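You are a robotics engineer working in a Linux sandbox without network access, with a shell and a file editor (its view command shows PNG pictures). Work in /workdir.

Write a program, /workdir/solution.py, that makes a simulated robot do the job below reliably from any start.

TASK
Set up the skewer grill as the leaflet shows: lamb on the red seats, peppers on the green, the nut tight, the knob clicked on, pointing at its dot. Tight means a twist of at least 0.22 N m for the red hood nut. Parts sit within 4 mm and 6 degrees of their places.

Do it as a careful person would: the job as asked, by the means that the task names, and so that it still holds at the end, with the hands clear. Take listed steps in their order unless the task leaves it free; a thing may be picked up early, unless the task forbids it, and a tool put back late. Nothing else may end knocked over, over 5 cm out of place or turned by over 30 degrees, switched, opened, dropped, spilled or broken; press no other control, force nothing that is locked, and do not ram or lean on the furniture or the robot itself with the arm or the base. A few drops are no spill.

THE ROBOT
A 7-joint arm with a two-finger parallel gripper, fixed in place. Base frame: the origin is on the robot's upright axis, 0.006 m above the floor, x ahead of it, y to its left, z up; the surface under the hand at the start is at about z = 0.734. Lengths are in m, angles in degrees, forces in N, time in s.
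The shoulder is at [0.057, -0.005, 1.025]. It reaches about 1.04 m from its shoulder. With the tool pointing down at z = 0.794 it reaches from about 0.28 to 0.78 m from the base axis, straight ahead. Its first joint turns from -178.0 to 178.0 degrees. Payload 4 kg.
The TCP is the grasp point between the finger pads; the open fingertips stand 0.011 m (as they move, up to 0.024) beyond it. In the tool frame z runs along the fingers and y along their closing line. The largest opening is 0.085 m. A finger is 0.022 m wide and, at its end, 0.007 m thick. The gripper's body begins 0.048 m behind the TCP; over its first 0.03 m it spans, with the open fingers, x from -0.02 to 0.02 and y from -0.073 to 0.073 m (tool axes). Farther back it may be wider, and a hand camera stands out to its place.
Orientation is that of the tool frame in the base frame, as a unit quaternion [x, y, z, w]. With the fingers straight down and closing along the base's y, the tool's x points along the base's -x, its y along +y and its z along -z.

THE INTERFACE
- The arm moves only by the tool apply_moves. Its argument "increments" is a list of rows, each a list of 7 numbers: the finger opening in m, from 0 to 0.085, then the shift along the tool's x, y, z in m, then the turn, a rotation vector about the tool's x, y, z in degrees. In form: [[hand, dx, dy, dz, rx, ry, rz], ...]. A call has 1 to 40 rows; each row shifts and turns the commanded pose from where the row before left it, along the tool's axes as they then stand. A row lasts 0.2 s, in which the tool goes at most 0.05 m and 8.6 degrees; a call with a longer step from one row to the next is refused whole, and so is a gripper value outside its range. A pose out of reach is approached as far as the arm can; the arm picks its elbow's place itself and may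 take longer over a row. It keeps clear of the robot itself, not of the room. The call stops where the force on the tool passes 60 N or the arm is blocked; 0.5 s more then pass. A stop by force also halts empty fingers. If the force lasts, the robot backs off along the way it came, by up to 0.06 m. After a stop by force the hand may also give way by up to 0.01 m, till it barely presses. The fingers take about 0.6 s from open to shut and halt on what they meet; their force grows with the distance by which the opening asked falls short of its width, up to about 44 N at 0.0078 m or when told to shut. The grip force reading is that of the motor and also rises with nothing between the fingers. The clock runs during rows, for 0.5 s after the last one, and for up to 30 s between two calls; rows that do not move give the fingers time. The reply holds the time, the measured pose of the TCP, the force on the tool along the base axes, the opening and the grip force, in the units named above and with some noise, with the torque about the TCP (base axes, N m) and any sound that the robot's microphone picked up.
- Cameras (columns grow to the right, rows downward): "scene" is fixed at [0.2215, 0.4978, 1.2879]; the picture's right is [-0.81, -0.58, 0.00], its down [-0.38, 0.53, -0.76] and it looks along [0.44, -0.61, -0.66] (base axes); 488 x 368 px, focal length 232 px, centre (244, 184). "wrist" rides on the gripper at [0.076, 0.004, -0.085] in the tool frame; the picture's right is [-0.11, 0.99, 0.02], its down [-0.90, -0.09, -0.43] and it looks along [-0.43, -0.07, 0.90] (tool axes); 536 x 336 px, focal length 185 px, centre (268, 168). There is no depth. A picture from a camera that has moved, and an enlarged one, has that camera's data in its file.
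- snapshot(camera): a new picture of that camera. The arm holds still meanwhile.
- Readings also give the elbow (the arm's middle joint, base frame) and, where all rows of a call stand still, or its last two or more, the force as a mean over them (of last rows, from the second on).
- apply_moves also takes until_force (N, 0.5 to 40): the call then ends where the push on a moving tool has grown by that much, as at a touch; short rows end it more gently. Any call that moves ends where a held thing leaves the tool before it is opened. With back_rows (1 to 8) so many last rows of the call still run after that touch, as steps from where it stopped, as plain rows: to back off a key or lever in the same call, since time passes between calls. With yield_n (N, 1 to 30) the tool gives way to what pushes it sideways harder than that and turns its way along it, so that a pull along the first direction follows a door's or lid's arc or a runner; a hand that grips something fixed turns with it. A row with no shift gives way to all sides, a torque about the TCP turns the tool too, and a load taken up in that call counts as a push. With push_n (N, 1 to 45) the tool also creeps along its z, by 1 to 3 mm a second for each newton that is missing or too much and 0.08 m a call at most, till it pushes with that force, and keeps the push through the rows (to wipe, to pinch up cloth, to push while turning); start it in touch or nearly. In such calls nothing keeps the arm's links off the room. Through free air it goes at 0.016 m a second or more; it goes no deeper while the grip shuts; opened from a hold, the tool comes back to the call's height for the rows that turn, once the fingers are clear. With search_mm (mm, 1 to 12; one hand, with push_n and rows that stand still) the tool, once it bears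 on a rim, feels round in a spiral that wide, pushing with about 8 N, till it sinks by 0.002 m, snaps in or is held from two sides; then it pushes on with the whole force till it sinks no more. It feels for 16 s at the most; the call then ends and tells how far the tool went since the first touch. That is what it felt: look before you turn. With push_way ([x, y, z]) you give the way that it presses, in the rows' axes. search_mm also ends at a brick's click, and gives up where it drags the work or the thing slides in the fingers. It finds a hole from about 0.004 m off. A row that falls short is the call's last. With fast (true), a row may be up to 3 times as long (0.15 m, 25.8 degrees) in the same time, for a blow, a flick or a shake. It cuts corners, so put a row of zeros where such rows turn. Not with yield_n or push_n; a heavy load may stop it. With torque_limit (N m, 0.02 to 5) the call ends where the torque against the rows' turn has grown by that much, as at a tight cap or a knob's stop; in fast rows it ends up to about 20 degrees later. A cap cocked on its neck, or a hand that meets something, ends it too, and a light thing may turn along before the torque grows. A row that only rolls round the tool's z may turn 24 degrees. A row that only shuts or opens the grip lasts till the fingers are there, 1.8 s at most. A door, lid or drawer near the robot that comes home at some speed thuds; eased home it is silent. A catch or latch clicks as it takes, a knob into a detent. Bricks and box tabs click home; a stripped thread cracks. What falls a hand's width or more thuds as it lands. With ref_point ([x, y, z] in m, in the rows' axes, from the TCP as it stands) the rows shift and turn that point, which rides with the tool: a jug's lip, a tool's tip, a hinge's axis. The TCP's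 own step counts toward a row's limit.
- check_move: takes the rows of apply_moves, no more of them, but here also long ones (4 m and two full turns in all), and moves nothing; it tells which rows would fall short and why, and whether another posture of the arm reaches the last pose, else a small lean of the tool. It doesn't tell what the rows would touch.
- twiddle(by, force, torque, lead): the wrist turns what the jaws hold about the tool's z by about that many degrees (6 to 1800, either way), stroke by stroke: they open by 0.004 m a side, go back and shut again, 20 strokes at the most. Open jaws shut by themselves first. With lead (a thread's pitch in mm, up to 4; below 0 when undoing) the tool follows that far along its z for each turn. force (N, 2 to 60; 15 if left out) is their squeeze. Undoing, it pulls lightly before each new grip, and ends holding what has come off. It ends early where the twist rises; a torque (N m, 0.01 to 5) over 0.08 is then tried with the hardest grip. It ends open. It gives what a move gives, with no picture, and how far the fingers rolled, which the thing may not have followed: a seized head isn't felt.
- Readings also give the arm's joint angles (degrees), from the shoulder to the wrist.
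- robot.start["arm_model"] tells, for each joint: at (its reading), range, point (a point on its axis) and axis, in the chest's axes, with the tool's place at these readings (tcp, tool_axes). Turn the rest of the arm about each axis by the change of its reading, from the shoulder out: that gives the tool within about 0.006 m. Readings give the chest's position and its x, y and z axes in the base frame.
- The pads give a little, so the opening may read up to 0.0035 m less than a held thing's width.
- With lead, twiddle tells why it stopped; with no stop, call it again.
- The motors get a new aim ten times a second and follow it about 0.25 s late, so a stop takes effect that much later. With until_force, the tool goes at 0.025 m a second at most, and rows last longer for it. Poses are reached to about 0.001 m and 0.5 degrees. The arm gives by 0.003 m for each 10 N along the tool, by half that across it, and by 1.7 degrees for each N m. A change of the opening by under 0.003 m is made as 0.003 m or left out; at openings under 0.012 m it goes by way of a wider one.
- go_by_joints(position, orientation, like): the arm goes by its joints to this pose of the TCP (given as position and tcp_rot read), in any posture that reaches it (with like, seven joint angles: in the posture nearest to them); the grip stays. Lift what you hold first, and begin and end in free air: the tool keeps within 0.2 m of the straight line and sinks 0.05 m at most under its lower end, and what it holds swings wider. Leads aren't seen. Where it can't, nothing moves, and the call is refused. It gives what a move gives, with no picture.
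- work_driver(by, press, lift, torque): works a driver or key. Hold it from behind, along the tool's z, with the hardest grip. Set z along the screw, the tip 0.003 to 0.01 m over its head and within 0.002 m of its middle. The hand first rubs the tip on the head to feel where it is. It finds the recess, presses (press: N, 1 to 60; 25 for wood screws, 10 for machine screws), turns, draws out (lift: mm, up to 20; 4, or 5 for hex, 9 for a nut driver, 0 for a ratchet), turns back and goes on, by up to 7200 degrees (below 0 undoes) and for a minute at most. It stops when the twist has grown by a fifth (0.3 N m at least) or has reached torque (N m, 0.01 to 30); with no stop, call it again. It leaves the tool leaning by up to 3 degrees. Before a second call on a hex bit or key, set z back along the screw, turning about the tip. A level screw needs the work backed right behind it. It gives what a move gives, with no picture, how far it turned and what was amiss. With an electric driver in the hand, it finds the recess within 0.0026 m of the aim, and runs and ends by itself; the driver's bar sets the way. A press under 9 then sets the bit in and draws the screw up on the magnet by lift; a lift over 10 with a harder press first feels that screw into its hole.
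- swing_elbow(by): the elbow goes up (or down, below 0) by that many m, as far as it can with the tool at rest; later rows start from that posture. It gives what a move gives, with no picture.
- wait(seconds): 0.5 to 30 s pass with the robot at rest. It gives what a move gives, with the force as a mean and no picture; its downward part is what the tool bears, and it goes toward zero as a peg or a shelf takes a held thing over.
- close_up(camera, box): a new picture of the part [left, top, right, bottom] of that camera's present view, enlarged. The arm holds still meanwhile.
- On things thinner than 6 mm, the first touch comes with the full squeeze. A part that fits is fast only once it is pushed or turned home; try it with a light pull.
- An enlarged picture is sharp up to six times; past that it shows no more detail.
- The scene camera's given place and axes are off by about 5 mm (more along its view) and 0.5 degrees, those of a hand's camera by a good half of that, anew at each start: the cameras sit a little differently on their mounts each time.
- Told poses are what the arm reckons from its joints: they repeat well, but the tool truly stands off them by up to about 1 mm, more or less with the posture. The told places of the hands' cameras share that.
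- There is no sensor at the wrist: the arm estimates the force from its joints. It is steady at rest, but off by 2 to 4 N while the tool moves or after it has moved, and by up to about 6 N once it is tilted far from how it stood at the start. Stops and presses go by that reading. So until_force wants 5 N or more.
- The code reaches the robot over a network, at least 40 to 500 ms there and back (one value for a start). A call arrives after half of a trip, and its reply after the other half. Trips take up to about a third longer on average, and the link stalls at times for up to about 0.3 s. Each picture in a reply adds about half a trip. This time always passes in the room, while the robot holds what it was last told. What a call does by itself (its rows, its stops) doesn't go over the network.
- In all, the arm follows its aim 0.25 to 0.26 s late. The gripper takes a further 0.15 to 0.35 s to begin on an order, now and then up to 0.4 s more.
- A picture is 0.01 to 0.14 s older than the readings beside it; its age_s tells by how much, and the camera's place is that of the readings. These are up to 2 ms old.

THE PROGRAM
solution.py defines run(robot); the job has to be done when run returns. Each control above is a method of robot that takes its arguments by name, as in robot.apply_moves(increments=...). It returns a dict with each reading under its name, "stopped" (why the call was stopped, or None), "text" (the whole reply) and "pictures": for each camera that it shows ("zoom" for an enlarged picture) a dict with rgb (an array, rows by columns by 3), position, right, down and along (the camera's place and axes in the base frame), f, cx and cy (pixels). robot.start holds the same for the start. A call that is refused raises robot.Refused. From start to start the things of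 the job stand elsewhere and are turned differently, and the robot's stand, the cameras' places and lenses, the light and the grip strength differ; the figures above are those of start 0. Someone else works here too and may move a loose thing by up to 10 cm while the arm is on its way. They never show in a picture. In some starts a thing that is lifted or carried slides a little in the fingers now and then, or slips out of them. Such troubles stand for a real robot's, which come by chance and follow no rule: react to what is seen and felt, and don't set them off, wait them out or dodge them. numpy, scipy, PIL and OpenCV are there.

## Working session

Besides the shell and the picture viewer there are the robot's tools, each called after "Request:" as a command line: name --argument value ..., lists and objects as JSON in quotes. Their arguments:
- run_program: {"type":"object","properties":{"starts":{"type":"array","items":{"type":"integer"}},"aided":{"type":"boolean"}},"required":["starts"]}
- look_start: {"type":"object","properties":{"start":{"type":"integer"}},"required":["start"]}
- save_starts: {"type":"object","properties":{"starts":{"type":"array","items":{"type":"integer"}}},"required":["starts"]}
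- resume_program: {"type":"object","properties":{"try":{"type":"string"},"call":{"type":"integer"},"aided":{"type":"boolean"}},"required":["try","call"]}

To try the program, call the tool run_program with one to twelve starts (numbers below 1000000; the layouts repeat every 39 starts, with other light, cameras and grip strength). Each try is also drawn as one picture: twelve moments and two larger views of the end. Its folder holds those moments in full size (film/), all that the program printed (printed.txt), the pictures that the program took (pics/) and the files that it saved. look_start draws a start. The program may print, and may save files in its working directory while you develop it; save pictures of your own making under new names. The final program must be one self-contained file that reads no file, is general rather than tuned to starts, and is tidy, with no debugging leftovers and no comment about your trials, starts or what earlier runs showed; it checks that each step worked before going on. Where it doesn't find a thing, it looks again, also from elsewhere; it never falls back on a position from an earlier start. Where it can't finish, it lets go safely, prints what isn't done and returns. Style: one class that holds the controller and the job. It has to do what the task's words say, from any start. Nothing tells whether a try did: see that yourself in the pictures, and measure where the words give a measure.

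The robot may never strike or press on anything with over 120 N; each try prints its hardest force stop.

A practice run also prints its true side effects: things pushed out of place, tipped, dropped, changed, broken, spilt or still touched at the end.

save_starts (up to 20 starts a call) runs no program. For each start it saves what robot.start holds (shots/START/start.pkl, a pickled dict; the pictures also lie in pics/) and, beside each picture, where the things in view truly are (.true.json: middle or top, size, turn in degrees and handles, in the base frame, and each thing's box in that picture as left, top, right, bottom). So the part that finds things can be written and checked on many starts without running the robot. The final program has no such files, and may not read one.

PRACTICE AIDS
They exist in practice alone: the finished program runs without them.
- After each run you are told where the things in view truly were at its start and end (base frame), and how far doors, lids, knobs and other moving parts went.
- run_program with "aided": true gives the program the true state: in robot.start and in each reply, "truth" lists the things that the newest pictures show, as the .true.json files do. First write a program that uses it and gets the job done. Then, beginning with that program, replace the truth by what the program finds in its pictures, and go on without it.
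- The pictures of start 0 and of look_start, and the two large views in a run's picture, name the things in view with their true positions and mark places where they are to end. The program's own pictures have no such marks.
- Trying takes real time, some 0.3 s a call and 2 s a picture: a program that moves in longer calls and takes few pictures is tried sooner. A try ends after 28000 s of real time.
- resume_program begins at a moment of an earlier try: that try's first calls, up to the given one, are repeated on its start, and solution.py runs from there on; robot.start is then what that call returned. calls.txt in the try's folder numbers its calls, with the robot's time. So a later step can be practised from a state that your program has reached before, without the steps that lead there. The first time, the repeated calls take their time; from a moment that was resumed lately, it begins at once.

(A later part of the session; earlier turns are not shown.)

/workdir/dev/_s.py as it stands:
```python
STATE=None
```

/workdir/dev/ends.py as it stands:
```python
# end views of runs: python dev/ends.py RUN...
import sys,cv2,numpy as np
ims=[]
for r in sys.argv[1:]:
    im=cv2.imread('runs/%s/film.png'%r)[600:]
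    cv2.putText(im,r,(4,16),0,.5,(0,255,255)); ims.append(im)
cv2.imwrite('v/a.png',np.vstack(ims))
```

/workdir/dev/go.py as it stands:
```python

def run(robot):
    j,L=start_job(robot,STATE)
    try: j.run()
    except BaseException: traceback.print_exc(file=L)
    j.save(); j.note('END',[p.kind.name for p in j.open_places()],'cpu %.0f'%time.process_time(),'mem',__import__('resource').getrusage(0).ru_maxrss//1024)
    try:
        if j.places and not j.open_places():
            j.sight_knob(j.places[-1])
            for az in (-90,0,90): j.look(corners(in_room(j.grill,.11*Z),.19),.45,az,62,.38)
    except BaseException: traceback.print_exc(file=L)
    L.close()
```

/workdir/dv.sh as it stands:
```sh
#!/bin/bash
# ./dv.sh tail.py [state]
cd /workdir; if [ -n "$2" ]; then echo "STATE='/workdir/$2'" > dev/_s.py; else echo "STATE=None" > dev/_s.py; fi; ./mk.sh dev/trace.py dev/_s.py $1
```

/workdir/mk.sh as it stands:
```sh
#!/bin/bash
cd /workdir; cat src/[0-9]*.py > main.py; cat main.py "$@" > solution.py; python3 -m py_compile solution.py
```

```bash
cd /workdir && ./tx2 054_start96 96 102 | cut -c1-200; ./tx2 054_start99 146 152 | cut -c1-200; ./tx2 055_start104 205 211 | cut -c1-200;  ./tx2 055_start107 180 186 | cut -c1-200; ./lg -a 186 250 055_start107 | grep -E "found|PLAN"; ./lg -a 171 172 055_start107
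```

```text
97 (1,[0.0576,0.0021,0.0006,0.0193,0.0536,-1.7273,0.0169])} 160.0 [0.5855,0.358,0.8291] [1.0,-0.7,-1.0]  0.0585 0.1
98 (7,[0.0576,-0.0,-0.0,0.0047,0.0,0.0,0.0]),'until_force':6} 161.9 [0.5947,0.3518,0.797] [0.8,0.0,0.6]  0.058 0.0
99 (7,[0.0576,-0.0,-0.0,0.0017,0.0,0.0,0.0]),'until_force':6} 163.9 [0.5973,0.3497,0.7856] [0.2,-1.2,1.6]  0.0585 0.1
100 (1,[0.0,0.0,0.0,0.0,0.0,0.0,0.0])} 165.5 [0.5972,0.3496,0.7857] [0.2,-1.2,1.6]  0.0 41.7
101 (1,[0.0576,0.0,0.0,0.0,0.0,0.0,0.0])} 167.0 [0.5972,0.3496,0.7856] [0.2,-1.2,1.6]  0.058 0.0
102 (4,[0.0576,-0.0007,-0.0001,-0.0161,0.0,0.0,0.0])} 168.4 [0.5781,0.362,0.8457] [0.3,-0.8,-0.7]  0.058 0.0
147 (1,[0.0554,0.0003,-0.0002,0.019,-0.4763,-0.5124,0.23])} 228.9 [0.4904,0.5341,0.8209] [0.1,-0.1,0.6]  0.0556 0.2
148 (7,[0.0554,0.0,-0.0,0.0047,0.0,0.0,0.0]),'until_force':6} 230.8 [0.4856,0.5429,0.7886] [-0.3,-0.2,0.5]  0.0553 0.1
149 (6,[0.0554,0.0,0.0,0.002,0.0,0.0,0.0]),'until_force':6} 232.6 [0.4834,0.5463,0.7778] [-1.0,-1.3,-0.9]  0.0553 0.0
150 (1,[0.0,0.0,0.0,0.0,0.0,0.0,0.0])} 234.2 [0.4835,0.5464,0.7776] [-0.1,0.2,0.7]  0.0 35.1
151 (1,[0.0554,0.0,0.0,0.0,0.0,0.0,0.0])} 235.6 [0.4835,0.5464,0.7777] [-0.1,0.3,0.5]  0.0556 0.1
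152 (4,[0.0554,-0.0001,0.0001,-0.016,0.0,0.0,0.0])} 237.7 [0.4911,0.5291,0.8383] [-0.8,-0.7,-1.2]  0.0556 0.0
206 (2,[0.0555,0.0005,-0.0001,0.0102,0.029,-0.4875,-0.0263])} 353.0 [0.4881,0.4634,0.82] [-0.7,0.4,-1.3]  0.0556 0.1
207 (7,[0.0555,0.0,-0.0,0.0047,0.0,0.0,0.0]),'until_force':6} 355.1 [0.4853,0.4738,0.788] [-0.5,0.4,-0.5]  0.0556 0.0
208 (6,[0.0555,-0.0,0.0,0.002,0.0,0.0,0.0]),'until_force':6} 357.1 [0.4839,0.477,0.7779] [-1.1,-0.5,-1.6]  0.0556 0.1
209 (1,[0.0,0.0,0.0,0.0,0.0,0.0,0.0])} 358.8 [0.484,0.4768,0.7779] [-1.0,-0.6,-1.7]  0.0 40.9
210 (1,[0.0555,0.0,0.0,0.0,0.0,0.0,0.0])} 360.5 [0.4843,0.477,0.7769] [-0.8,0.0,-1.6]  0.0559 0.1
211 (4,[0.0555,-0.0004,0.0,-0.0163,0.0,0.0,0.0])} 362.1 [0.4898,0.4584,0.8403] [0.3,1.1,-2.0]  0.0559 0.0
180 (1,[0.0579,0.0003,-0.0001,0.02,-0.0077,-0.2863,0.0018])} 363.6 [0.4109,0.2934,0.8249] [-1.4,0.0,-0.9]  0.0581 0.1
181 (7,[0.0579,-0.0,0.0,0.0047,0.0,0.0,0.0]),'until_force':6} 365.9 [0.4009,0.2964,0.7937] [-2.6,0.2,0.0]  0.0581 0.1
182 (6,[0.0579,0.0,-0.0,0.002,0.0,0.0,0.0]),'until_force':6} 368.0 [0.3995,0.2975,0.7886] [-1.9,-1.4,1.8]  0.0581 0.1
183 (1,[0.0579,-0.0,-0.0,-0.001,-0.1659,0.1556,0.2069])} 369.2 [0.3993,0.2976,0.79] [-0.3,-0.8,1.0]  0.0581 0.1
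184 (1,[0.0,0.0,0.0,0.0,0.0,0.0,0.0])} 371.2 [0.3994,0.2975,0.7904] [-1.6,-1.2,0.6]  0.0 38.4
185 (1,[0.0579,0.0,0.0,0.0,0.0,0.0,0.0])} 372.9 [0.3996,0.2976,0.7896] [-1.7,-1.4,-0.2]  0.0581 0.1
186 (3,[0.0579,-0.0002,0.0001,-0.0192,0.0,0.0,0.0])} 374.5 [0.4169,0.2911,0.8446] [-0.9,-2.2,0.7]  0.0581 0.0
#235 found cup [0.428 0.352 0.765] 0.66 0
#235 PLAN cup [0.47 0.48 0.75] -9.69 [-0. -0.064 0.04] [-0.309 0. -0.951]
== 055_start107 2819/2271 refused 0
#171 sits cup 0.75 [0.329 0.038 0.186] 0.62
#171 PLAN cup [0.394 0.299 0.749] -9.61 [-0. -0.064 0.04] [-0.309 0. -0.951]
```

```bash
cd /workdir && ./dv.sh dev/go.py && tail -3 solution.py && df -h /workdir | tail -1
```

```text
            for az in (-90,0,90): j.look(corners(in_room(j.grill,.11*Z),.19),.45,az,62,.38)
    except BaseException: traceback.print_exc(file=L)
    L.close()
/dev/vda        252G   23G   59G  28% /
```

Request:
run_program --starts '[121,128,130,131,132,133]'

```text
start 121: the program ran to its end; ended at 1495 s after 898 calls; force stops 0; side effects: none; picture: runs/058_start121/film.png
truly, at the start (base frame, m): skewer grill middle [0.557, 0.018, 0.857], turned -119.0 degrees; drip cup middle [0.482, 0.349, 0.774], turned 159.0 degrees; drip cup middle [0.478, 0.221, 0.774], turned 64.0 degrees; drip cup middle [0.569, 0.312, 0.774], turned -168.0 degrees; drip cup middle [0.663, 0.387, 0.763], turned -86.0 degrees; drip cup middle [0.586, 0.258, 0.774], turned -130.0 degrees; drip cup middle [0.558, 0.163, 0.774], turned -99.0 degrees; lamb skewer middle [0.597, -0.168, 0.829], turned -114.0 degrees; pepper skewer middle [0.563, -0.246, 0.829], turned -114.0 degrees; lamb skewer middle [0.662, -0.236, 0.764], turned -5.0 degrees; pepper skewer middle [0.527, -0.324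, 0.829], turned -114.0 degrees; lamb skewer middle [0.546, -0.285, 0.829], turned -114.0 degrees; pepper skewer middle [0.627, -0.364, 0.765], turned 121.0 degrees; heater guard middle [0.798, 0.313, 0.81], turned -133.0 degrees; grill hood middle [0.385, -0.163, 0.772], turned 47.0 degrees; red hood nut middle [0.631, 0.233, 0.77], turned 129.0 degrees
truly, at the end (base frame, m): skewer grill middle [0.557, 0.018, 0.857], turned -120.0 degrees; drip cup middle [0.61, -0.046, 0.801], turned 22.0 degrees; drip cup middle [0.549, -0.046, 0.801], turned 119.0 degrees; drip cup middle [0.518, 0.004, 0.801], turned -126.0 degrees; drip cup middle [0.64, 0.006, 0.801], turned -146.0 degrees; lamb skewer middle [0.642, 0.003, 0.862], turned -69.0 degrees; pepper skewer middle [0.607, 0.061, 0.862], turned -115.0 degrees; lamb skewer middle [0.549, 0.062, 0.862], turned -34.0 degrees; pepper skewer middle [0.611, -0.05, 0.862], turned -105.0 degrees; lamb skewer middle [0.546, -0.049, 0.862], turned 55.0 degrees; pepper skewer middle [0.518, 0.008, 0.862], turned 133.0 degrees; heater guard middle [0.579, 0.005, 0.849], turned 172.0 degrees; grill hood middle [0.578, 0.005, 0.942], turned 34.0 degrees; red hood nut middle [0.579, 0.006, 0.967], turned -81.0 degrees; orange timer knob middle [0.473, 0.066, 0.79], turned -120.0 degrees; skewer board middle [0.442, -0.217, 0.767], turned -114.0 degrees
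Mishap: the pepper skewer slipped out of the fingers.
The grill is set up.

start 128: the program ran to its end; ended at 1528 s after 960 calls; force stops 0; side effects: none; picture: runs/058_start128/film.png
truly, at the start (base frame, m): skewer grill middle [0.577, 0.102, 0.857], turned -67.0 degrees; drip cup middle [0.402, 0.478, 0.769], turned 110.0 degrees; drip cup middle [0.449, 0.401, 0.774], turned -100.0 degrees; drip cup middle [0.468, 0.286, 0.774], turned 93.0 degrees; drip cup middle [0.468, 0.468, 0.774], turned -95.0 degrees; drip cup middle [0.548, 0.392, 0.774], turned -169.0 degrees; drip cup middle [0.547, 0.308, 0.774], turned -21.0 degrees; lamb skewer middle [0.693, -0.197, 0.829], turned -76.0 degrees; pepper skewer middle [0.789, -0.177, 0.765], turned 163.0 degrees; lamb skewer middle [0.767, -0.064, 0.764], turned 60.0 degrees; pepper skewer middle [0.682, -0.035, 0.83], turned -78.0 degrees; lamb skewer middle [0.698, -0.119, 0.83], turned -59.0 degrees; pepper skewer middle [0.723, -0.246, 0.83], turned -81.0 degrees; heater guard middle [0.652, 0.596, 0.774], turned -171.0 degrees; grill hood middle [0.535, -0.277, 0.773], turned 103.0 degrees; red hood nut middle [0.649, 0.356, 0.77], turned 84.0 degrees
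truly, at the end (base frame, m): skewer grill middle [0.577, 0.102, 0.857], turned -67.0 degrees; drip cup middle [0.54, 0.119, 0.802], turned 43.0 degrees; drip cup middle [0.564, 0.064, 0.802], turned -130.0 degrees; drip cup middle [0.66, 0.103, 0.802], turned -113.0 degrees; drip cup middle [0.637, 0.159, 0.802], turned 140.0 degrees; drip cup middle [0.623, 0.056, 0.802], turned -91.0 degrees; lamb skewer middle [0.623, 0.06, 0.862], turned -49.0 degrees; pepper skewer middle [0.561, 0.067, 0.862], turned -105.0 degrees; lamb skewer middle [0.538, 0.122, 0.862], turned 3.0 degrees; lamb skewer middle [0.635, 0.163, 0.862], turned 171.0 degrees; pepper skewer middle [0.663, 0.106, 0.862], turned -49.0 degrees; heater guard middle [0.601, 0.112, 0.849], turned -164.0 degrees; grill hood middle [0.601, 0.112, 0.942], turned 177.0 degrees; red hood nut middle [0.6, 0.112, 0.967], turned 59.0 degrees; orange timer knob middle [0.488, 0.065, 0.79], turned -68.0 degrees; skewer board middle [0.583, -0.166, 0.767], turned -78.0 degrees
The grill is set up.

start 130: the program ran to its end; ended at 1434 s after 915 calls; force stops 0; side effects: none; picture: runs/058_start130/film.png
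truly, at the start (base frame, m): skewer grill middle [0.56, 0.064, 0.86], turned -81.0 degrees; drip cup middle [0.435, 0.464, 0.769], turned -39.0 degrees; drip cup middle [0.459, 0.352, 0.769], turned -142.0 degrees; drip cup middle [0.468, 0.253, 0.769], turned -112.0 degrees; drip cup middle [0.535, 0.449, 0.769], turned 122.0 degrees; drip cup middle [0.532, 0.332, 0.769], turned 4.0 degrees; drip cup middle [0.538, 0.261, 0.769], turned 24.0 degrees; lamb skewer middle [0.624, -0.074, 0.83], turned -89.0 degrees; pepper skewer middle [0.694, -0.232, 0.761], turned -43.0 degrees; lamb skewer middle [0.626, -0.122, 0.83], turned -120.0 degrees; pepper skewer middle [0.628, -0.257, 0.83], turned -97.0 degrees; lamb skewer middle [0.68, -0.151, 0.76], turned 163.0 degrees; pepper skewer middle [0.707, -0.335, 0.76], turned 126.0 degrees; heater guard middle [0.745, 0.334, 0.81], turned 77.0 degrees; grill hood middle [0.432, -0.174, 0.769], turned 21.0 degrees; red hood nut middle [0.674, 0.28, 0.765], turned -72.0 degrees
truly, at the end (base frame, m): skewer grill middle [0.56, 0.064, 0.86], turned -81.0 degrees; drip cup middle [0.526, 0.092, 0.8], turned -134.0 degrees; drip cup middle [0.536, 0.028, 0.8], turned 74.0 degrees; drip cup middle [0.637, 0.108, 0.8], turned -90.0 degrees; drip cup middle [0.597, 0.004, 0.8], turned -80.0 degrees; drip cup middle [0.648, 0.046, 0.8], turned -18.0 degrees; lamb skewer middle [0.598, 0.0, 0.865], turned -84.0 degrees; lamb skewer middle [0.636, 0.111, 0.865], turned 112.0 degrees; pepper skewer middle [0.647, 0.042, 0.865], turned -99.0 degrees; lamb skewer middle [0.527, 0.087, 0.865], turned 133.0 degrees; pepper skewer middle [0.538, 0.024, 0.865], turned -133.0 degrees; heater guard middle [0.587, 0.069, 0.85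], turned 62.0 degrees; grill hood middle [0.587, 0.069, 0.95], turned 84.0 degrees; red hood nut middle [0.586, 0.068, 0.977], turned 8.0 degrees; orange timer knob middle [0.458, 0.048, 0.788], turned -81.0 degrees; skewer board middle [0.497, -0.193, 0.763], turned -89.0 degrees
The grill is set up.

start 131: the program ran to its end; ended at 1384 s after 912 calls; force stops 0; side effects: none; picture: runs/058_start131/film.png
truly, at the start (base frame, m): skewer grill middle [0.473, 0.204, 0.846], turned -74.0 degrees; drip cup middle [0.288, 0.592, 0.76], turned 142.0 degrees; drip cup middle [0.306, 0.467, 0.76], turned 150.0 degrees; drip cup middle [0.29, 0.397, 0.76], turned 105.0 degrees; drip cup middle [0.4, 0.552, 0.76], turned 77.0 degrees; drip cup middle [0.408, 0.468, 0.76], turned 19.0 degrees; drip cup middle [0.365, 0.378, 0.76], turned -148.0 degrees; lamb skewer middle [0.604, 0.085, 0.818], turned -80.0 degrees; pepper skewer middle [0.733, 0.034, 0.751], turned -24.0 degrees; lamb skewer middle [0.612, 0.045, 0.818], turned -80.0 degrees; pepper skewer middle [0.636, -0.084, 0.818], turned -77.0 degrees; lamb skewer middle [0.566, -0.04, 0.76], turned 28.0 degrees; pepper skewer middle [0.695, -0.113, 0.752], turned 159.0 degrees; heater guard middle [0.476, 0.605, 0.798], turned -35.0 degrees; grill hood middle [0.374, -0.04, 0.759], turned -47.0 degrees; red hood nut middle [0.581, 0.493, 0.746], turned -158.0 degrees
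truly, at the end (base frame, m): skewer grill middle [0.474, 0.203, 0.846], turned -74.0 degrees; drip cup middle [0.455, 0.165, 0.789], turned -105.0 degrees; drip cup middle [0.515, 0.151, 0.789], turned 31.0 degrees; drip cup middle [0.437, 0.226, 0.789], turned -104.0 degrees; drip cup middle [0.558, 0.196, 0.789], turned 19.0 degrees; drip cup middle [0.542, 0.255, 0.789], turned -130.0 degrees; lamb skewer middle [0.514, 0.148, 0.851], turned -49.0 degrees; pepper skewer middle [0.458, 0.162, 0.851], turned -20.0 degrees; lamb skewer middle [0.539, 0.253, 0.851], turned 130.0 degrees; pepper skewer middle [0.559, 0.193, 0.851], turned -58.0 degrees; lamb skewer middle [0.434, 0.229, 0.851], turned -12.0 degrees; heater guard middle [0.498, 0.211, 0.837], turned -48.0 degrees; grill hood middle [0.498, 0.211, 0.933], turned -4.0 degrees; red hood nut middle [0.498, 0.21, 0.958], turned 102.0 degrees; orange timer knob middle [0.379, 0.176, 0.778], turned -74.0 degrees; skewer board middle [0.502, -0.044, 0.753], turned -80.0 degrees
The grill is set up.

start 132: the program ran to its end; ended at 1647 s after 896 calls; force stops 0; side effects: none; picture: runs/058_start132/film.png
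truly, at the start (base frame, m): skewer grill middle [0.491, 0.122, 0.864], turned -104.0 degrees; drip cup middle [0.45, 0.492, 0.774], turned 141.0 degrees; drip cup middle [0.432, 0.396, 0.774], turned -165.0 degrees; drip cup middle [0.407, 0.343, 0.774], turned 8.0 degrees; drip cup middle [0.533, 0.48, 0.774], turned 90.0 degrees; drip cup middle [0.559, 0.355, 0.774], turned 151.0 degrees; drip cup middle [0.493, 0.294, 0.774], turned 171.0 degrees; lamb skewer middle [0.578, -0.227, 0.834], turned -98.0 degrees; pepper skewer middle [0.638, -0.161, 0.766], turned -26.0 degrees; lamb skewer middle [0.665, 0.0, 0.764], turned 145.0 degrees; pepper skewer middle [0.578, -0.063, 0.834], turned -109.0 degrees; lamb skewer middle [0.589, -0.137, 0.834], turned -98.0 degrees; pepper skewer middle [0.571, -0.272, 0.834], turned -98.0 degrees; heater guard middle [0.738, 0.468, 0.814], turned 41.0 degrees; grill hood middle [0.386, -0.236, 0.774], turned -48.0 degrees; red hood nut middle [0.622, 0.36, 0.77], turned -114.0 degrees
truly, at the end (base frame, m): skewer grill middle [0.491, 0.123, 0.864], turned -104.0 degrees; drip cup middle [0.455, 0.099, 0.805], turned 135.0 degrees; drip cup middle [0.502, 0.054, 0.805], turned 7.0 degrees; drip cup middle [0.564, 0.072, 0.805], turned -10.0 degrees; drip cup middle [0.471, 0.161, 0.805], turned -119.0 degrees; drip cup middle [0.533, 0.179, 0.805], turned 122.0 degrees; drip cup middle [0.58, 0.134, 0.805], turned 151.0 degrees; lamb skewer middle [0.498, 0.052, 0.869], turned 119.0 degrees; pepper skewer middle [0.451, 0.096, 0.869], turned 76.0 degrees; lamb skewer middle [0.468, 0.165, 0.869], turned 3.0 degrees; pepper skewer middle [0.533, 0.183, 0.869], turned 118.0 degrees; lamb skewer middle [0.582, 0.138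, 0.869], turned -60.0 degrees; pepper skewer middle [0.564, 0.069, 0.869], turned -85.0 degrees; heater guard middle [0.518, 0.117, 0.855], turned -14.0 degrees; grill hood middle [0.517, 0.116, 0.954], turned -43.0 degrees; red hood nut middle [0.517, 0.116, 0.981], turned -17.0 degrees
The grill is set up.

start 133: the program ran to its end; ended at 1824 s after 1094 calls; force stops 0; side effects: none; picture: runs/058_start133/film.png
truly, at the start (base frame, m): skewer grill middle [0.522, 0.016, 0.858], turned -98.0 degrees; drip cup middle [0.53, 0.366, 0.77], turned 46.0 degrees; drip cup middle [0.507, 0.305, 0.77], turned -155.0 degrees; drip cup middle [0.468, 0.241, 0.77], turned 144.0 degrees; drip cup middle [0.587, 0.373, 0.77], turned -4.0 degrees; drip cup middle [0.61, 0.27, 0.77], turned -62.0 degrees; drip cup middle [0.536, 0.181, 0.77], turned -7.0 degrees; lamb skewer middle [0.674, -0.163, 0.829], turned -91.0 degrees; pepper skewer middle [0.665, -0.209, 0.829], turned -101.0 degrees; lamb skewer middle [0.647, -0.296, 0.829], turned -101.0 degrees; pepper skewer middle [0.638, -0.34, 0.829], turned -101.0 degrees; lamb skewer middle [0.709, -0.279, 0.76], turned -9.0 degrees; pepper skewer middle [0.695, -0.392, 0.761], turned 137.0 degrees; heater guard middle [0.834, 0.283, 0.809], turned 38.0 degrees; grill hood middle [0.388, -0.204, 0.769], turned -2.0 degrees; red hood nut middle [0.674, 0.133, 0.766], turned 137.0 degrees
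truly, at the end (base frame, m): skewer grill middle [0.522, 0.016, 0.858], turned -98.0 degrees; drip cup middle [0.489, -0.013, 0.8], turned -41.0 degrees; drip cup middle [0.498, 0.052, 0.8], turned -2.0 degrees; drip cup middle [0.598, -0.027, 0.8], turned 64.0 degrees; drip cup middle [0.54, -0.051, 0.8], turned 105.0 degrees; drip cup middle [0.607, 0.036, 0.8], turned 1.0 degrees; lamb skewer middle [0.606, 0.04, 0.863], turned 131.0 degrees; pepper skewer middle [0.6, -0.03, 0.863], turned -73.0 degrees; lamb skewer middle [0.537, -0.054, 0.863], turned 80.0 degrees; lamb skewer middle [0.502, 0.053, 0.863], turned -34.0 degrees; pepper skewer middle [0.488, -0.008, 0.863], turned -118.0 degrees; heater guard middle [0.549, 0.012, 0.849], turned 61.0 degrees; grill hood middle [0.549, 0.012, 0.948], turned 65.0 degrees; red hood nut middle [0.548, 0.012, 0.974], turned 106.0 degrees; orange timer knob middle [0.422, 0.03, 0.788], turned -98.0 degrees; skewer board middle [0.525, -0.251, 0.763], turned -101.0 degrees
Mishap: the cup slipped out of the fingers.
Mishap: the lamb skewer slipped out of the fingers.
The grill is set up.
```

```bash
cd /workdir && ./lg 058_start121 058_start128 058_start130 058_start131 058_start132 058_start133 | cut -c1-170; ./lg -a 840 900 058_start132 | cut -c1-170 | tail -22
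```

```text
== 058_start121 1746/1451 refused 0
#89 16 parts gri:0.00/0
  ok: cup@89 cup@116 cup@145 cup@171 cup@197 cup@223 gua@250 lam@280 pep@318 pep@355
call 371 go_by_joints {'stopped': 'the held thing left the tool'} F [-2.0, -0.2, -5.8]
#371 MISHAP the pepper slipped out of the fingers
  ok: +p pep@419 lam@457 pep@496 lam@531 hoo@596 nut@633
call 656 {'row 6: sank', 'went': [-0.0003, 0.0001, -0.0001]} F [0.2, 0.0, -0.9]
#657 searched -0.49
call 770 {'row 12: the torque grew by the amount asked'} F [-1.3, 0.3, -1.2]
call 774 {'row 2: the torque grew by the amount asked'} F [-0.2, 1.0, -2.3]
call 778 {'row 2: the torque grew by the amount asked'} F [-0.6, -1.1, -2.6]
  ok: kno@783
#795 hold 0.85 [0.851 -0.132 -0.164] [0.4 3.3 0.]
#804 height 9.34
call 805 {'row 6: sank', 'went': [0.0, 0.0009, -0.0071]} F [-1.7, -2.7, 0.5]
#806 searched 1.61
#823 pointer 0.76 [-0.2 1.3 0.8] 0.52
#829 top [0.29 -0.415 0.451] 3.57 [-0.375 0. -0.927]
#862 END [] cpu 202 mem 748
#875 pointer 0.74 [-0.358 0.735 -0.054] 1.26
== 058_start128 1845/1490 refused 2
#89 16 parts gri:0.00/0
  ok: cup@89 cup@117 cup@143 cup@171 cup@198 cup@225 gua@253 pep@286 lam@324 lam@365 pep@404 pep*@439 +p pep@486 lam*@523 +l lam@569 hoo@632 nut@668
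call 694 {'went': [0.0001, -0.0002, -0.0004]} F [-1.1, 2.9, 10.6]
#695 searched -0.99
call 788 {'row 4: the torque grew by the amount asked'} F [0.0, 1.5, 0.3]
call 792 {'row 2: the torque grew by the amount asked'} F [0.0, 1.1, 0.8]
call 796 {'row 2: the torque grew by the amount asked'} F [-0.1, 1.0, 2.3]
  ok: kno*@801
#813 hold 0.75 [0.156 0.601 0.736] [-0.9 -3.1 -1.3]
  ok: +k kno@843
#867 height 9.35
call 868 {'row 6: sank', 'went': [-0.0013, -0.0004, -0.0077]} F [-1.1, 1.2, 2.0]
#869 searched 1.61
#886 pointer 0.79 [-0.236 -0.225 0.809] 0.1
#891 top [-0.054 0.471 0.94] 4.17 [-0.53 0. -0.848]
#925 END [] cpu 240 mem 725
#937 pointer 0.75 [-0.056 -0.359 -0.455] -0.63
== 058_start130 1759/1397 refused 4
#89 16 parts gri:0.00/0 lea:0.48/31
  ok: cup@89 cup@117 cup@145 cup@174 cup@202 cup@229 gua@258 pep@287 lam@323
#349 point 0.48 [-2.6 -0.1 -0.1]
  ok: lam@367 lam@406 pep@445 pep*@490 +p pep@539 hoo@599 nut@636
call 662 {'went': [-0.0004, -0.0001, -0.0006]} F [7.4, -7.5, 7.8]
#663 searched -0.82
call 764 {'row 7: the torque grew by the amount asked'} F [-0.6, 1.3, 0.3]
call 768 {'row 4: the torque grew by the amount asked'} F [-0.7, 0.2, 0.3]
call 772 {'row 2: the torque grew by the amount asked'} F [-1.1, 1.5, 0.5]
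  ok: kno@777
#796 grill 0.39 499 [2. 0.2 0.]
#799 height 9.22
call 800 {'row 6: sank', 'went': [-0.0008, -0.0004, -0.0086]} F [-1.2, -0.6, 2.8]
#801 searched 0.59
#817 pointer 0.7 [-0.25 0.557 0.486] -3.08
#839 pointer 0.77 [-0.185 0.384 0.288] -0.19
#845 top [-0.195 0.204 0.52] 4.45 [-0.53 0. -0.848]
#878 END [] cpu 206 mem 747
#890 pointer 0.68 [-0.311 0.054 -0.84] -0.57
== 058_start131 1762/1352 refused 2
#89 16 parts gri:0.00/0
  ok: cup@89 cup@115 cup@142 cup@169 cup@196 cup@223 gua@251 pep@283 lam@319 pep@359 lam@400 lam@440 pep*@477
#496 hold 0.27 [2.8 0.9 3.] [-0. -0. 0.]
  ok: +p pep@529 hoo@593 nut@631
call 654 {'went': [0.0002, -0.0004, -0.0006]} F [1.2, -6.0, 10.4]
#655 searched 0.66
call 703 {'row 12: the torque grew by the amount asked'} F [-0.6, 0.1, 1.4]
call 783 {'row 3: the torque grew by the amount asked'} F [0.8, 0.9, 1.0]
call 787 {'row 3: the torque grew by the amount asked'} F [0.6, -0.3, 1.8]
call 791 {'row 3: the torque grew by the amount asked'} F [0.5, -0.3, 1.1]
  ok: kno@796
#815 grill 0.51 485 [2.6 -0.5 0.]
#818 height 8.21
call 819 {'row 6: sank', 'went': [-0.0004, -0.0002, -0.0073]} F [0.5, -0.3, 3.3]
#820 searched 1.24
#837 pointer 0.76 [0.38 -0.059 0.791] -0.43
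#843 top [-0.237 -0.822 0.892] 3.96 [-0.53 0. -0.848]
#877 END [] cpu 198 mem 735
#890 pointer 0.76 [-0.085 -0.48 -0.103] 0.27
== 058_start132 2029/1606 refused 3
#88 16 parts gri:0.00/0 boa:0.47/0
  ok: cup@88 cup@117 cup@144 cup@169 cup@196 cup@223 gua@250 lam@280 pep@316 pep@355 lam@395 pep@433 lam*@472 +l lam@520 hoo@587
#603 hold 0.73 [0.1 0.4 6.9] [0.072 0.185 -0.]
  ok: nut@624
call 648 {'went': [-0.0004, 0.0029, 0.0006]} F [-1.9, -11.3, 10.6]
#649 searched -0.71
call 749 {'row 12: the torque grew by the amount asked'} F [0.2, 1.5, 2.7]
call 753 {'row 2: the torque grew by the amount asked'} F [-2.0, 0.6, 2.6]
call 757 {'row 3: the torque grew by the amount asked'} F [0.1, 1.1, 2.7]
  ok: kno@762
#782 grill 0.42 544 [2.4 0. 0.]
#785 height 9.33
call 786 {'row 6: sank', 'went': [-0.0016, 0.0, -0.0092]} F [-0.3, 2.1, 3.7]
#787 searched 0.05
#802 pointer 0.67 [-0.673 0.304 -0.621] -4.72
#824 pointer 0.69 [-0.714 -0.067 0.732] 0.21
#829 top [0.155 0.634 -0.69] 3.82 [-0.53 0. -0.848]
#862 END [] cpu 331 mem 730
#873 pointer 0.75 [-1.2 0.3 -1.1] -0.46
== 058_start133 2133/1787 refused 4
#89 16 parts gri:0.00/0 lea:0.48/31 boa:0.48/0
  ok: cup@89 cup@117 cup@149 cup@175 cup@204 cup@235
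call 249 go_by_joints {'stopped': 'the held thing left the tool'} F [1.6, -3.0, -0.9]
#249 MISHAP the cup slipped out of the fingers
  ok: +c cup*@298
#313 hold 0.75 [-3.1 1.1 3.4] [1.3 3.4 -1.4]
  ok: +c cup@343 gua@378 pep@411 lam@448 pep@486
#501 hold 0.67 [5.9 0.1 8.3] [-0. -0. 0.]
  ok: lam@530 pep@571 lam*@608
#620 hold 0.44 [4.2 -0.7 4.1] [-0. -0. -0.]
  ok: +l lam@651
call 661 {'row 7: the held thing left the tool'} F [2.4, 1.2, -0.9]
#661 MISHAP the lamb slipped out of the fingers
  ok: +l lam@710 hoo@771 nut@807
call 831 {'went': [0.0, 0.0001, -0.0002]} F [-0.9, -7.9, 7.1]
#832 searched -0.98
call 941 {'row 3: the torque grew by the amount asked'} F [-0.2, -1.0, -1.1]
call 945 {'row 3: the torque grew by the amount asked'} F [-1.4, 2.0, 0.4]
call 949 {'row 2: the torque grew by the amount asked'} F [0.3, 1.1, -0.6]
  ok: kno@954
#971 hold 0.75 [1.1 0. -0.5] [0.2 3.5 0.6]
#975 height 11.55
call 976 {'row 6: sank', 'went': [-0.0026, 0.0001, -0.0091]} F [1.3, 1.4, 1.2]
#977 searched 2.41
#992 pointer 0.7 [-1. -0.234 0.175] -2.42
#1016 pointer 0.73 [-0.843 0.137 0.376] -0.11
#1023 top [0.207 0.274 0.719] 4.51 [-0.53 0. -0.848]
#1056 END [] cpu 316 mem 721
#1068 pointer 0.75 [-0.919 -0.086 -0.916] -0.02
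== 058_start132 2029/1606 refused 0
#860 sits cup 0.58 [0.269 0.392 -0.043] 0.41
#860 sits cup 0.57 [0.849 0.786 0.802] 0.31
#860 sits cup 0.61 [0.519 0.89 0.616] 0.29
#860 sits cup 0.56 [0.621 0.496 -0.04] 0.32
#860 sits cup 0.59 [0.379 0.011 0.786] 0.56
#860 sits cup 0.59 [0.538 -0.382 -0.184] 0.46
#860 sits hood 0.62 [0.21 0.003 -0.432] 0.05
#860 sits nut 0.74 [0.135 0.036 -0.043] 0.39
#860 sits knob 0.69 [-0.431 -0.123 -0.907] 0.8
#862 END [] cpu 331 mem 730
#873 pointer 0.75 [-1.2 0.3 -1.1] -0.46
```

```bash
cd /workdir && python final.py && cmp solution.py dev/release_056.py && echo same && sed -n 1,42p solution.py && grep -n -E "open\(|pickle|truth|import os|\.pkl|note\(|save\(|print\(|^class " solution.py; grep -n -i -E "start [0-9]|trial|earlier run|debug|todo" solution.py; grep -n "  # " solution.py | grep -v -- "-----" | cut -c1-170
```

```text
2195 lines; over 120: 0
same
"""Sets up the skewer grill: cups, guard, skewers, hood, then nut and knob.

Every part is found by fitting a model of its shape to several pictures of the
hand camera, which is first calibrated on the grill. Grips and ways are planned
against a model of the hand and of all that was seen. Each step is checked by
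sight or touch, and done again if it failed. Lengths are in metres and angles in
degrees; shapes are given at nominal size and scaled by the measured grill.
"""
import functools
import itertools
from types import SimpleNamespace as Record

import cv2
import numpy as np
from scipy import ndimage
from scipy.spatial.transform import Rotation

MM = 0.001
X, Y, Z = np.eye(3)
GREEN, RED, RED_OR_GREEN, YELLOW, VIVID, CRIMSON, ORANGE, WOOD, PALE, DARK = range(10)
OPEN = 0.085                # the fingers' widest opening
FINGER_ROOM = 0.006         # left on each side of a part before it is gripped
TOUCH = 6                   # N, the force that counts as a touch
TIGHT = 0.4                 # N m, the twist asked for plus the noise of its reading
THREAD_LEAD = 1.25 * MM
NUT_REST = 226.3 * MM * Z   # where the nut lies on its stud, in the grill's frame
NUT_SEAT = 218.8 * MM * Z   # where it bears on the hood
TABLE_HEIGHT = 0.74         # roughly; it serves only to aim the first pictures
SQUARE = 20                 # steps along the side of a square that is searched at once
REGRIP = 12                 # the planner's cost of laying a part down to grip it anew
PATIENCE = 18               # attempts in a row without progress before the job is given up
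LEVERS = np.array([3, 3, 2, 2, 1, 1, 0.5])  # how much each joint moves the hand
NO_PLAN = Record(cost=np.inf)

# Stances of the camera: azimuth from the robot's side, and lean from the upright.
FROM_THE_FRONT = (-65, 30), (180, 5), (65, 30)
FROM_CLOSE_BY = (-60, 32), (0, 15), (60, 32)
FROM_ALL_ROUND = (0, 33), (-100, 36), (180, 22), (100, 36)


# ---------------------------------------------------------------- geometry

1254:class GrillJob:
2165:                print(f'Mishap: {mishap}.')
2190:        print('Not done: ' + ', '.join(undone) if undone else 'The grill is set up.')
749:    def misses(trial):
750:        return np.concatenate([(dot(locate(trial, t.view, t.points), t.normals) - t.places) * 3 / t.span
751:                               for t in targets] + [trial / spread])
918:                      lambda trial, view, points: project(view, in_room(posed(trial), points))[0],
21:OPEN = 0.085                # the fingers' widest opening
22:FINGER_ROOM = 0.006         # left on each side of a part before it is gripped
23:TOUCH = 6                   # N, the force that counts as a touch
24:TIGHT = 0.4                 # N m, the twist asked for plus the noise of its reading
26:NUT_REST = 226.3 * MM * Z   # where the nut lies on its stud, in the grill's frame
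27:NUT_SEAT = 218.8 * MM * Z   # where it bears on the hood
28:TABLE_HEIGHT = 0.74         # roughly; it serves only to aim the first pictures
29:SQUARE = 20                 # steps along the side of a square that is searched at once
30:REGRIP = 12                 # the planner's cost of laying a part down to grip it anew
31:PATIENCE = 18               # attempts in a row without progress before the job is given up
32:LEVERS = np.array([3, 3, 2, 2, 1, 1, 0.5])  # how much each joint moves the hand
208:    limits[0], limits[1, 0] = (-95, 88), -6  # beyond these the arm comes near its stand's pole
1185:    if held.kind in SKEWERS:  # only the handle is fitted here, which tells little along the line of sight
1341:            shift = np.round((goal - reached) @ tool, 4)  # the robot takes whole tenths of a millimetre
1798:        droop = 9 if kind in SKEWERS else 0  # a lying skewer's handle may sink
1844:        if shifted.score > seen.score + 0.1:  # the arm errs a little differently in each posture
1869:        for _ in range(2):  # the force reading may jump without a touch
1899:        if part.kind in SKEWERS and hold.grip.final:  # its point may have stayed down
1941:        self.set_fingers(max(self.gap + 9 * MM, 13 * MM))  # narrower openings are reached by closing in again
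2053:            offset = offset + (self.position - position) * (X + Y) / 3  # the grip draws the hand towards the stud
2086:        self.move(self.aim[0] + 0.03 * Z, speed=0.02)  # up to half of this only takes the load off the arm
```

Request:
run_program --starts '[134,135,136,137,138,139]'

```text
start 134: the program ran to its end; ended at 1881 s after 975 calls; force stops 0; side effects: none; picture: runs/059_start134/film.png
truly, at the start (base frame, m): skewer grill middle [0.378, 0.204, 0.86], turned -65.0 degrees; drip cup middle [0.274, 0.54, 0.769], turned 107.0 degrees; drip cup middle [0.283, 0.457, 0.769], turned 163.0 degrees; drip cup middle [0.253, 0.365, 0.764], turned -83.0 degrees; drip cup middle [0.358, 0.553, 0.769], turned -170.0 degrees; drip cup middle [0.345, 0.487, 0.769], turned 15.0 degrees; drip cup middle [0.407, 0.398, 0.769], turned -29.0 degrees; lamb skewer middle [0.598, -0.048, 0.83], turned -111.0 degrees; pepper skewer middle [0.585, -0.096, 0.83], turned -93.0 degrees; lamb skewer middle [0.643, 0.034, 0.759], turned 16.0 degrees; pepper skewer middle [0.569, 0.087, 0.83], turned -44.0 degrees; lamb skewer middle [0.589, 0.0, 0.83], turned -79.0 degrees; pepper skewer middle [0.671, -0.187, 0.759], turned 120.0 degrees; heater guard middle [0.551, 0.608, 0.81], turned 164.0 degrees; grill hood middle [0.364, -0.11, 0.768], turned -81.0 degrees; red hood nut middle [0.545, 0.453, 0.765], turned -178.0 degrees
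truly, at the end (base frame, m): skewer grill middle [0.378, 0.204, 0.86], turned -65.0 degrees; drip cup middle [0.43, 0.158, 0.8], turned 93.0 degrees; drip cup middle [0.375, 0.275, 0.8], turned -131.0 degrees; drip cup middle [0.365, 0.163, 0.8], turned 102.0 degrees; drip cup middle [0.337, 0.221, 0.8], turned 135.0 degrees; lamb skewer middle [0.431, 0.152, 0.865], turned 97.0 degrees; pepper skewer middle [0.372, 0.278, 0.865], turned 134.0 degrees; lamb skewer middle [0.334, 0.225, 0.865], turned 19.0 degrees; pepper skewer middle [0.469, 0.208, 0.865], turned 13.0 degrees; pepper skewer middle [0.366, 0.159, 0.865], turned 4.0 degrees; heater guard middle [0.402, 0.216, 0.851], turned 177.0 degrees; grill hood middle [0.403, 0.217, 0.951], turned -65.0 degrees; red hood nut middle [0.402, 0.216, 0.978], turned 105.0 degrees; orange timer knob middle [0.284, 0.16, 0.788], turned -62.0 degrees
Mishap: the cup slipped out of the fingers.
Mishap: the fingers met something over the nut.
Mishap: the knob slipped out of the fingers.
The grill is set up.

start 135: the program ran to its end; ended at 1768 s after 1038 calls; force stops 0; side effects: none; picture: runs/059_start135/film.png
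truly, at the start (base frame, m): skewer grill middle [0.63, 0.029, 0.856], turned -78.0 degrees; drip cup middle [0.492, 0.374, 0.768], turned 112.0 degrees; drip cup middle [0.497, 0.281, 0.768], turned -126.0 degrees; drip cup middle [0.523, 0.229, 0.768], turned -10.0 degrees; drip cup middle [0.601, 0.349, 0.768], turned 29.0 degrees; drip cup middle [0.598, 0.284, 0.768], turned -31.0 degrees; drip cup middle [0.632, 0.234, 0.768], turned -122.0 degrees; lamb skewer middle [0.706, -0.112, 0.827], turned -91.0 degrees; pepper skewer middle [0.705, -0.248, 0.827], turned -72.0 degrees; lamb skewer middle [0.706, -0.155, 0.827], turned -74.0 degrees; pepper skewer middle [0.682, -0.287, 0.827], turned -96.0 degrees; lamb skewer middle [0.772, -0.174, 0.758], turned 17.0 degrees; pepper skewer middle [0.759, -0.388, 0.759], turned -29.0 degrees; heater guard middle [0.801, 0.344, 0.807], turned 61.0 degrees; grill hood middle [0.461, -0.169, 0.767], turned -109.0 degrees; red hood nut middle [0.707, 0.284, 0.763], turned -101.0 degrees
truly, at the end (base frame, m): skewer grill middle [0.63, 0.029, 0.856], turned -78.0 degrees; drip cup middle [0.609, -0.007, 0.797], turned -67.0 degrees; drip cup middle [0.595, 0.053, 0.797], turned -19.0 degrees; drip cup middle [0.669, -0.027, 0.797], turned -86.0 degrees; drip cup middle [0.642, 0.096, 0.797], turned -124.0 degrees; lamb skewer middle [0.67, -0.031, 0.861], turned -76.0 degrees; pepper skewer middle [0.643, 0.101, 0.86], turned -84.0 degrees; lamb skewer middle [0.596, 0.057, 0.861], turned -7.0 degrees; pepper skewer middle [0.607, -0.012, 0.861], turned 79.0 degrees; heater guard middle [0.655, 0.035, 0.847], turned 65.0 degrees; grill hood middle [0.655, 0.035, 0.945], turned -29.0 degrees; red hood nut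 middle [0.655, 0.034, 0.971], turned -116.0 degrees; orange timer knob middle [0.531, 0.008, 0.786], turned -78.0 degrees
Mishap: the cup is not where it was.
Mishap: the knob does not seem to sit in its place.
The grill is set up.

start 136: the program ran to its end; ended at 1585 s after 978 calls; force stops 0; side effects: none; picture: runs/059_start136/film.png
truly, at the start (base frame, m): skewer grill middle [0.575, -0.013, 0.848], turned -99.0 degrees; drip cup middle [0.631, 0.348, 0.759], turned -173.0 degrees; drip cup middle [0.517, 0.262, 0.749], turned 11.0 degrees; drip cup middle [0.692, 0.132, 0.759], turned -101.0 degrees; drip cup middle [0.702, 0.277, 0.759], turned -69.0 degrees; drip cup middle [0.612, 0.27, 0.759], turned 96.0 degrees; drip cup middle [0.634, 0.179, 0.759], turned 114.0 degrees; lamb skewer middle [0.624, -0.172, 0.819], turned -95.0 degrees; pepper skewer middle [0.612, -0.308, 0.819], turned -105.0 degrees; lamb skewer middle [0.701, -0.244, 0.75], turned 155.0 degrees; pepper skewer middle [0.608, -0.352, 0.819], turned -104.0 degrees; lamb skewer middle [0.741, -0.249, 0.75], turned 133.0 degrees; pepper skewer middle [0.672, -0.424, 0.751], turned -68.0 degrees; heater guard middle [0.853, 0.218, 0.799], turned -32.0 degrees; grill hood middle [0.435, -0.245, 0.759], turned -152.0 degrees; red hood nut middle [0.689, 0.205, 0.755], turned -151.0 degrees
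truly, at the end (base frame, m): skewer grill middle [0.575, -0.014, 0.848], turned -99.0 degrees; drip cup middle [0.542, -0.041, 0.789], turned -137.0 degrees; drip cup middle [0.611, 0.045, 0.789], turned 1.0 degrees; drip cup middle [0.551, 0.021, 0.789], turned 119.0 degrees; drip cup middle [0.661, 0.005, 0.789], turned 52.0 degrees; lamb skewer middle [0.66, 0.008, 0.853], turned 128.0 degrees; lamb skewer middle [0.555, 0.021, 0.853], turned -6.0 degrees; pepper skewer middle [0.607, 0.047, 0.853], turned 140.0 degrees; lamb skewer middle [0.592, -0.085, 0.853], turned 162.0 degrees; pepper skewer middle [0.544, -0.044, 0.853], turned 64.0 degrees; heater guard middle [0.601, -0.019, 0.839], turned -9.0 degrees; grill hood middle [0.601, -0.017, 0.937], turned -154.0 degrees; red hood nut middle [0.601, -0.018, 0.963], turned 139.0 degrees; orange timer knob middle [0.475, 0.002, 0.777], turned -98.0 degrees
The grill is set up.

start 137: the program ran to its end; ended at 1821 s after 949 calls; force stops 0; side effects: none; picture: runs/059_start137/film.png
truly, at the start (base frame, m): skewer grill middle [0.44, 0.148, 0.855], turned 124.0 degrees; drip cup middle [0.325, 0.494, 0.771], turned 78.0 degrees; drip cup middle [0.403, 0.423, 0.771], turned 149.0 degrees; drip cup middle [0.419, 0.33, 0.771], turned -172.0 degrees; drip cup middle [0.397, 0.51, 0.771], turned 62.0 degrees; drip cup middle [0.481, 0.432, 0.771], turned -167.0 degrees; drip cup middle [0.484, 0.327, 0.771], turned -126.0 degrees; lamb skewer middle [0.625, -0.011, 0.771], turned 11.0 degrees; pepper skewer middle [0.756, -0.127, 0.763], turned 47.0 degrees; lamb skewer middle [0.742, -0.012, 0.762], turned 15.0 degrees; pepper skewer middle [0.665, -0.126, 0.795],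 turned -54.0 degrees; lamb skewer middle [0.677, -0.075, 0.827], turned -79.0 degrees; pepper skewer middle [0.642, -0.258, 0.767], turned 46.0 degrees; heater guard middle [0.524, 0.522, 0.818], turned 143.0 degrees; grill hood middle [0.43, -0.158, 0.77], turned -89.0 degrees; red hood nut middle [0.617, 0.364, 0.767], turned 103.0 degrees
truly, at the end (base frame, m): skewer grill middle [0.44, 0.147, 0.855], turned 124.0 degrees; drip cup middle [0.36, 0.13, 0.799], turned -146.0 degrees; drip cup middle [0.447, 0.187, 0.799], turned -168.0 degrees; drip cup middle [0.48, 0.138, 0.799], turned 176.0 degrees; drip cup middle [0.393, 0.08, 0.799], turned -130.0 degrees; drip cup middle [0.387, 0.183, 0.799], turned -52.0 degrees; lamb skewer middle [0.386, 0.187, 0.86], turned -21.0 degrees; pepper skewer middle [0.358, 0.126, 0.86], turned 70.0 degrees; lamb skewer middle [0.396, 0.077, 0.86], turned 159.0 degrees; pepper skewer middle [0.45, 0.191, 0.859], turned -87.0 degrees; heater guard middle [0.42, 0.133, 0.846], turned 138.0 degrees; grill hood middle [0.419, 0.134, 0.939], turned -81.0 degrees; red hood nut middle [0.42, 0.133, 0.964], turned -144.0 degrees; orange timer knob middle [0.52, 0.201, 0.788], turned 124.0 degrees
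Mishap: the pepper skewer is not where it was.
Mishap: the hood is not where it was.
The grill is set up.

start 138: the program ran to its end; ended at 1384 s after 929 calls; force stops 0; side effects: none; picture: runs/059_start138/film.png
truly, at the start (base frame, m): skewer grill middle [0.471, 0.186, 0.842], turned -57.0 degrees; drip cup middle [0.402, 0.55, 0.759], turned 160.0 degrees; drip cup middle [0.368, 0.485, 0.759], turned -31.0 degrees; drip cup middle [0.353, 0.408, 0.759], turned 55.0 degrees; drip cup middle [0.483, 0.549, 0.759], turned -40.0 degrees; drip cup middle [0.466, 0.493, 0.759], turned 157.0 degrees; drip cup middle [0.441, 0.377, 0.759], turned 118.0 degrees; lamb skewer middle [0.608, 0.146, 0.75], turned -29.0 degrees; pepper skewer middle [0.776, -0.047, 0.751], turned 18.0 degrees; lamb skewer middle [0.749, 0.072, 0.749], turned 48.0 degrees; pepper skewer middle [0.694, -0.078, 0.815], turned -69.0 degrees; lamb skewer middle [0.604, -0.001, 0.758], turned 13.0 degrees; pepper skewer middle [0.794, -0.147, 0.751], turned -176.0 degrees; heater guard middle [0.659, 0.522, 0.796], turned -39.0 degrees; grill hood middle [0.503, -0.134, 0.758], turned 67.0 degrees; red hood nut middle [0.518, 0.429, 0.755], turned -179.0 degrees
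truly, at the end (base frame, m): skewer grill middle [0.471, 0.186, 0.842], turned -57.0 degrees; drip cup middle [0.432, 0.196, 0.787], turned 122.0 degrees; drip cup middle [0.519, 0.253, 0.787], turned 61.0 degrees; drip cup middle [0.459, 0.25, 0.787], turned 95.0 degrees; pepper skewer middle [0.458, 0.254, 0.847], turned -78.0 degrees; lamb skewer middle [0.518, 0.256, 0.847], turned 24.0 degrees; pepper skewer middle [0.461, 0.147, 0.847], turned -52.0 degrees; grill hood middle [0.492, 0.199, 0.927], turned 68.0 degrees; red hood nut middle [0.492, 0.199, 0.951], turned 9.0 degrees; orange timer knob middle [0.391, 0.133, 0.776], turned -56.0 degrees
The grill is set up.

start 139: the program ran to its end; ended at 1467 s after 898 calls; force stops 0; side effects: none; picture: runs/059_start139/film.png
truly, at the start (base frame, m): skewer grill middle [0.414, 0.137, 0.856], turned -86.0 degrees; drip cup middle [0.312, 0.45, 0.773], turned 126.0 degrees; drip cup middle [0.288, 0.399, 0.773], turned 176.0 degrees; drip cup middle [0.308, 0.258, 0.773], turned 107.0 degrees; drip cup middle [0.414, 0.46, 0.773], turned 135.0 degrees; drip cup middle [0.396, 0.389, 0.773], turned 66.0 degrees; drip cup middle [0.41, 0.299, 0.773], turned -45.0 degrees; lamb skewer middle [0.642, -0.01, 0.764], turned -167.0 degrees; pepper skewer middle [0.588, -0.127, 0.829], turned -81.0 degrees; lamb skewer middle [0.574, -0.043, 0.829], turned -81.0 degrees; pepper skewer middle [0.736, -0.122, 0.764], turned -35.0 degrees; lamb skewer middle [0.579, -0.081, 0.829], turned -59.0 degrees; pepper skewer middle [0.666, -0.248, 0.765], turned 143.0 degrees; heater guard middle [0.572, 0.522, 0.81], turned -92.0 degrees; grill hood middle [0.424, -0.126, 0.772], turned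 -52.0 degrees; red hood nut middle [0.588, 0.423, 0.759], turned -18.0 degrees
truly, at the end (base frame, m): skewer grill middle [0.414, 0.136, 0.856], turned -86.0 degrees; drip cup middle [0.442, 0.079, 0.801], turned 73.0 degrees; drip cup middle [0.492, 0.112, 0.801], turned 124.0 degrees; drip cup middle [0.389, 0.105, 0.801], turned -101.0 degrees; pepper skewer middle [0.491, 0.107, 0.861], turned 111.0 degrees; pepper skewer middle [0.388, 0.102, 0.861], turned -17.0 degrees; lamb skewer middle [0.438, 0.081, 0.861], turned -31.0 degrees; heater guard middle [0.439, 0.139, 0.848], turned -85.0 degrees; grill hood middle [0.439, 0.139, 0.94], turned -41.0 degrees; red hood nut middle [0.439, 0.138, 0.965], turned -167.0 degrees; orange timer knob middle [0.319, 0.131, 0.79], turned -87.0 degrees
The grill is set up.
```

```bash
cd /workdir && python dev/ends.py 059_start134 059_start135 059_start136 059_start137 059_start138 059_start139
```

```text
(no output)
```

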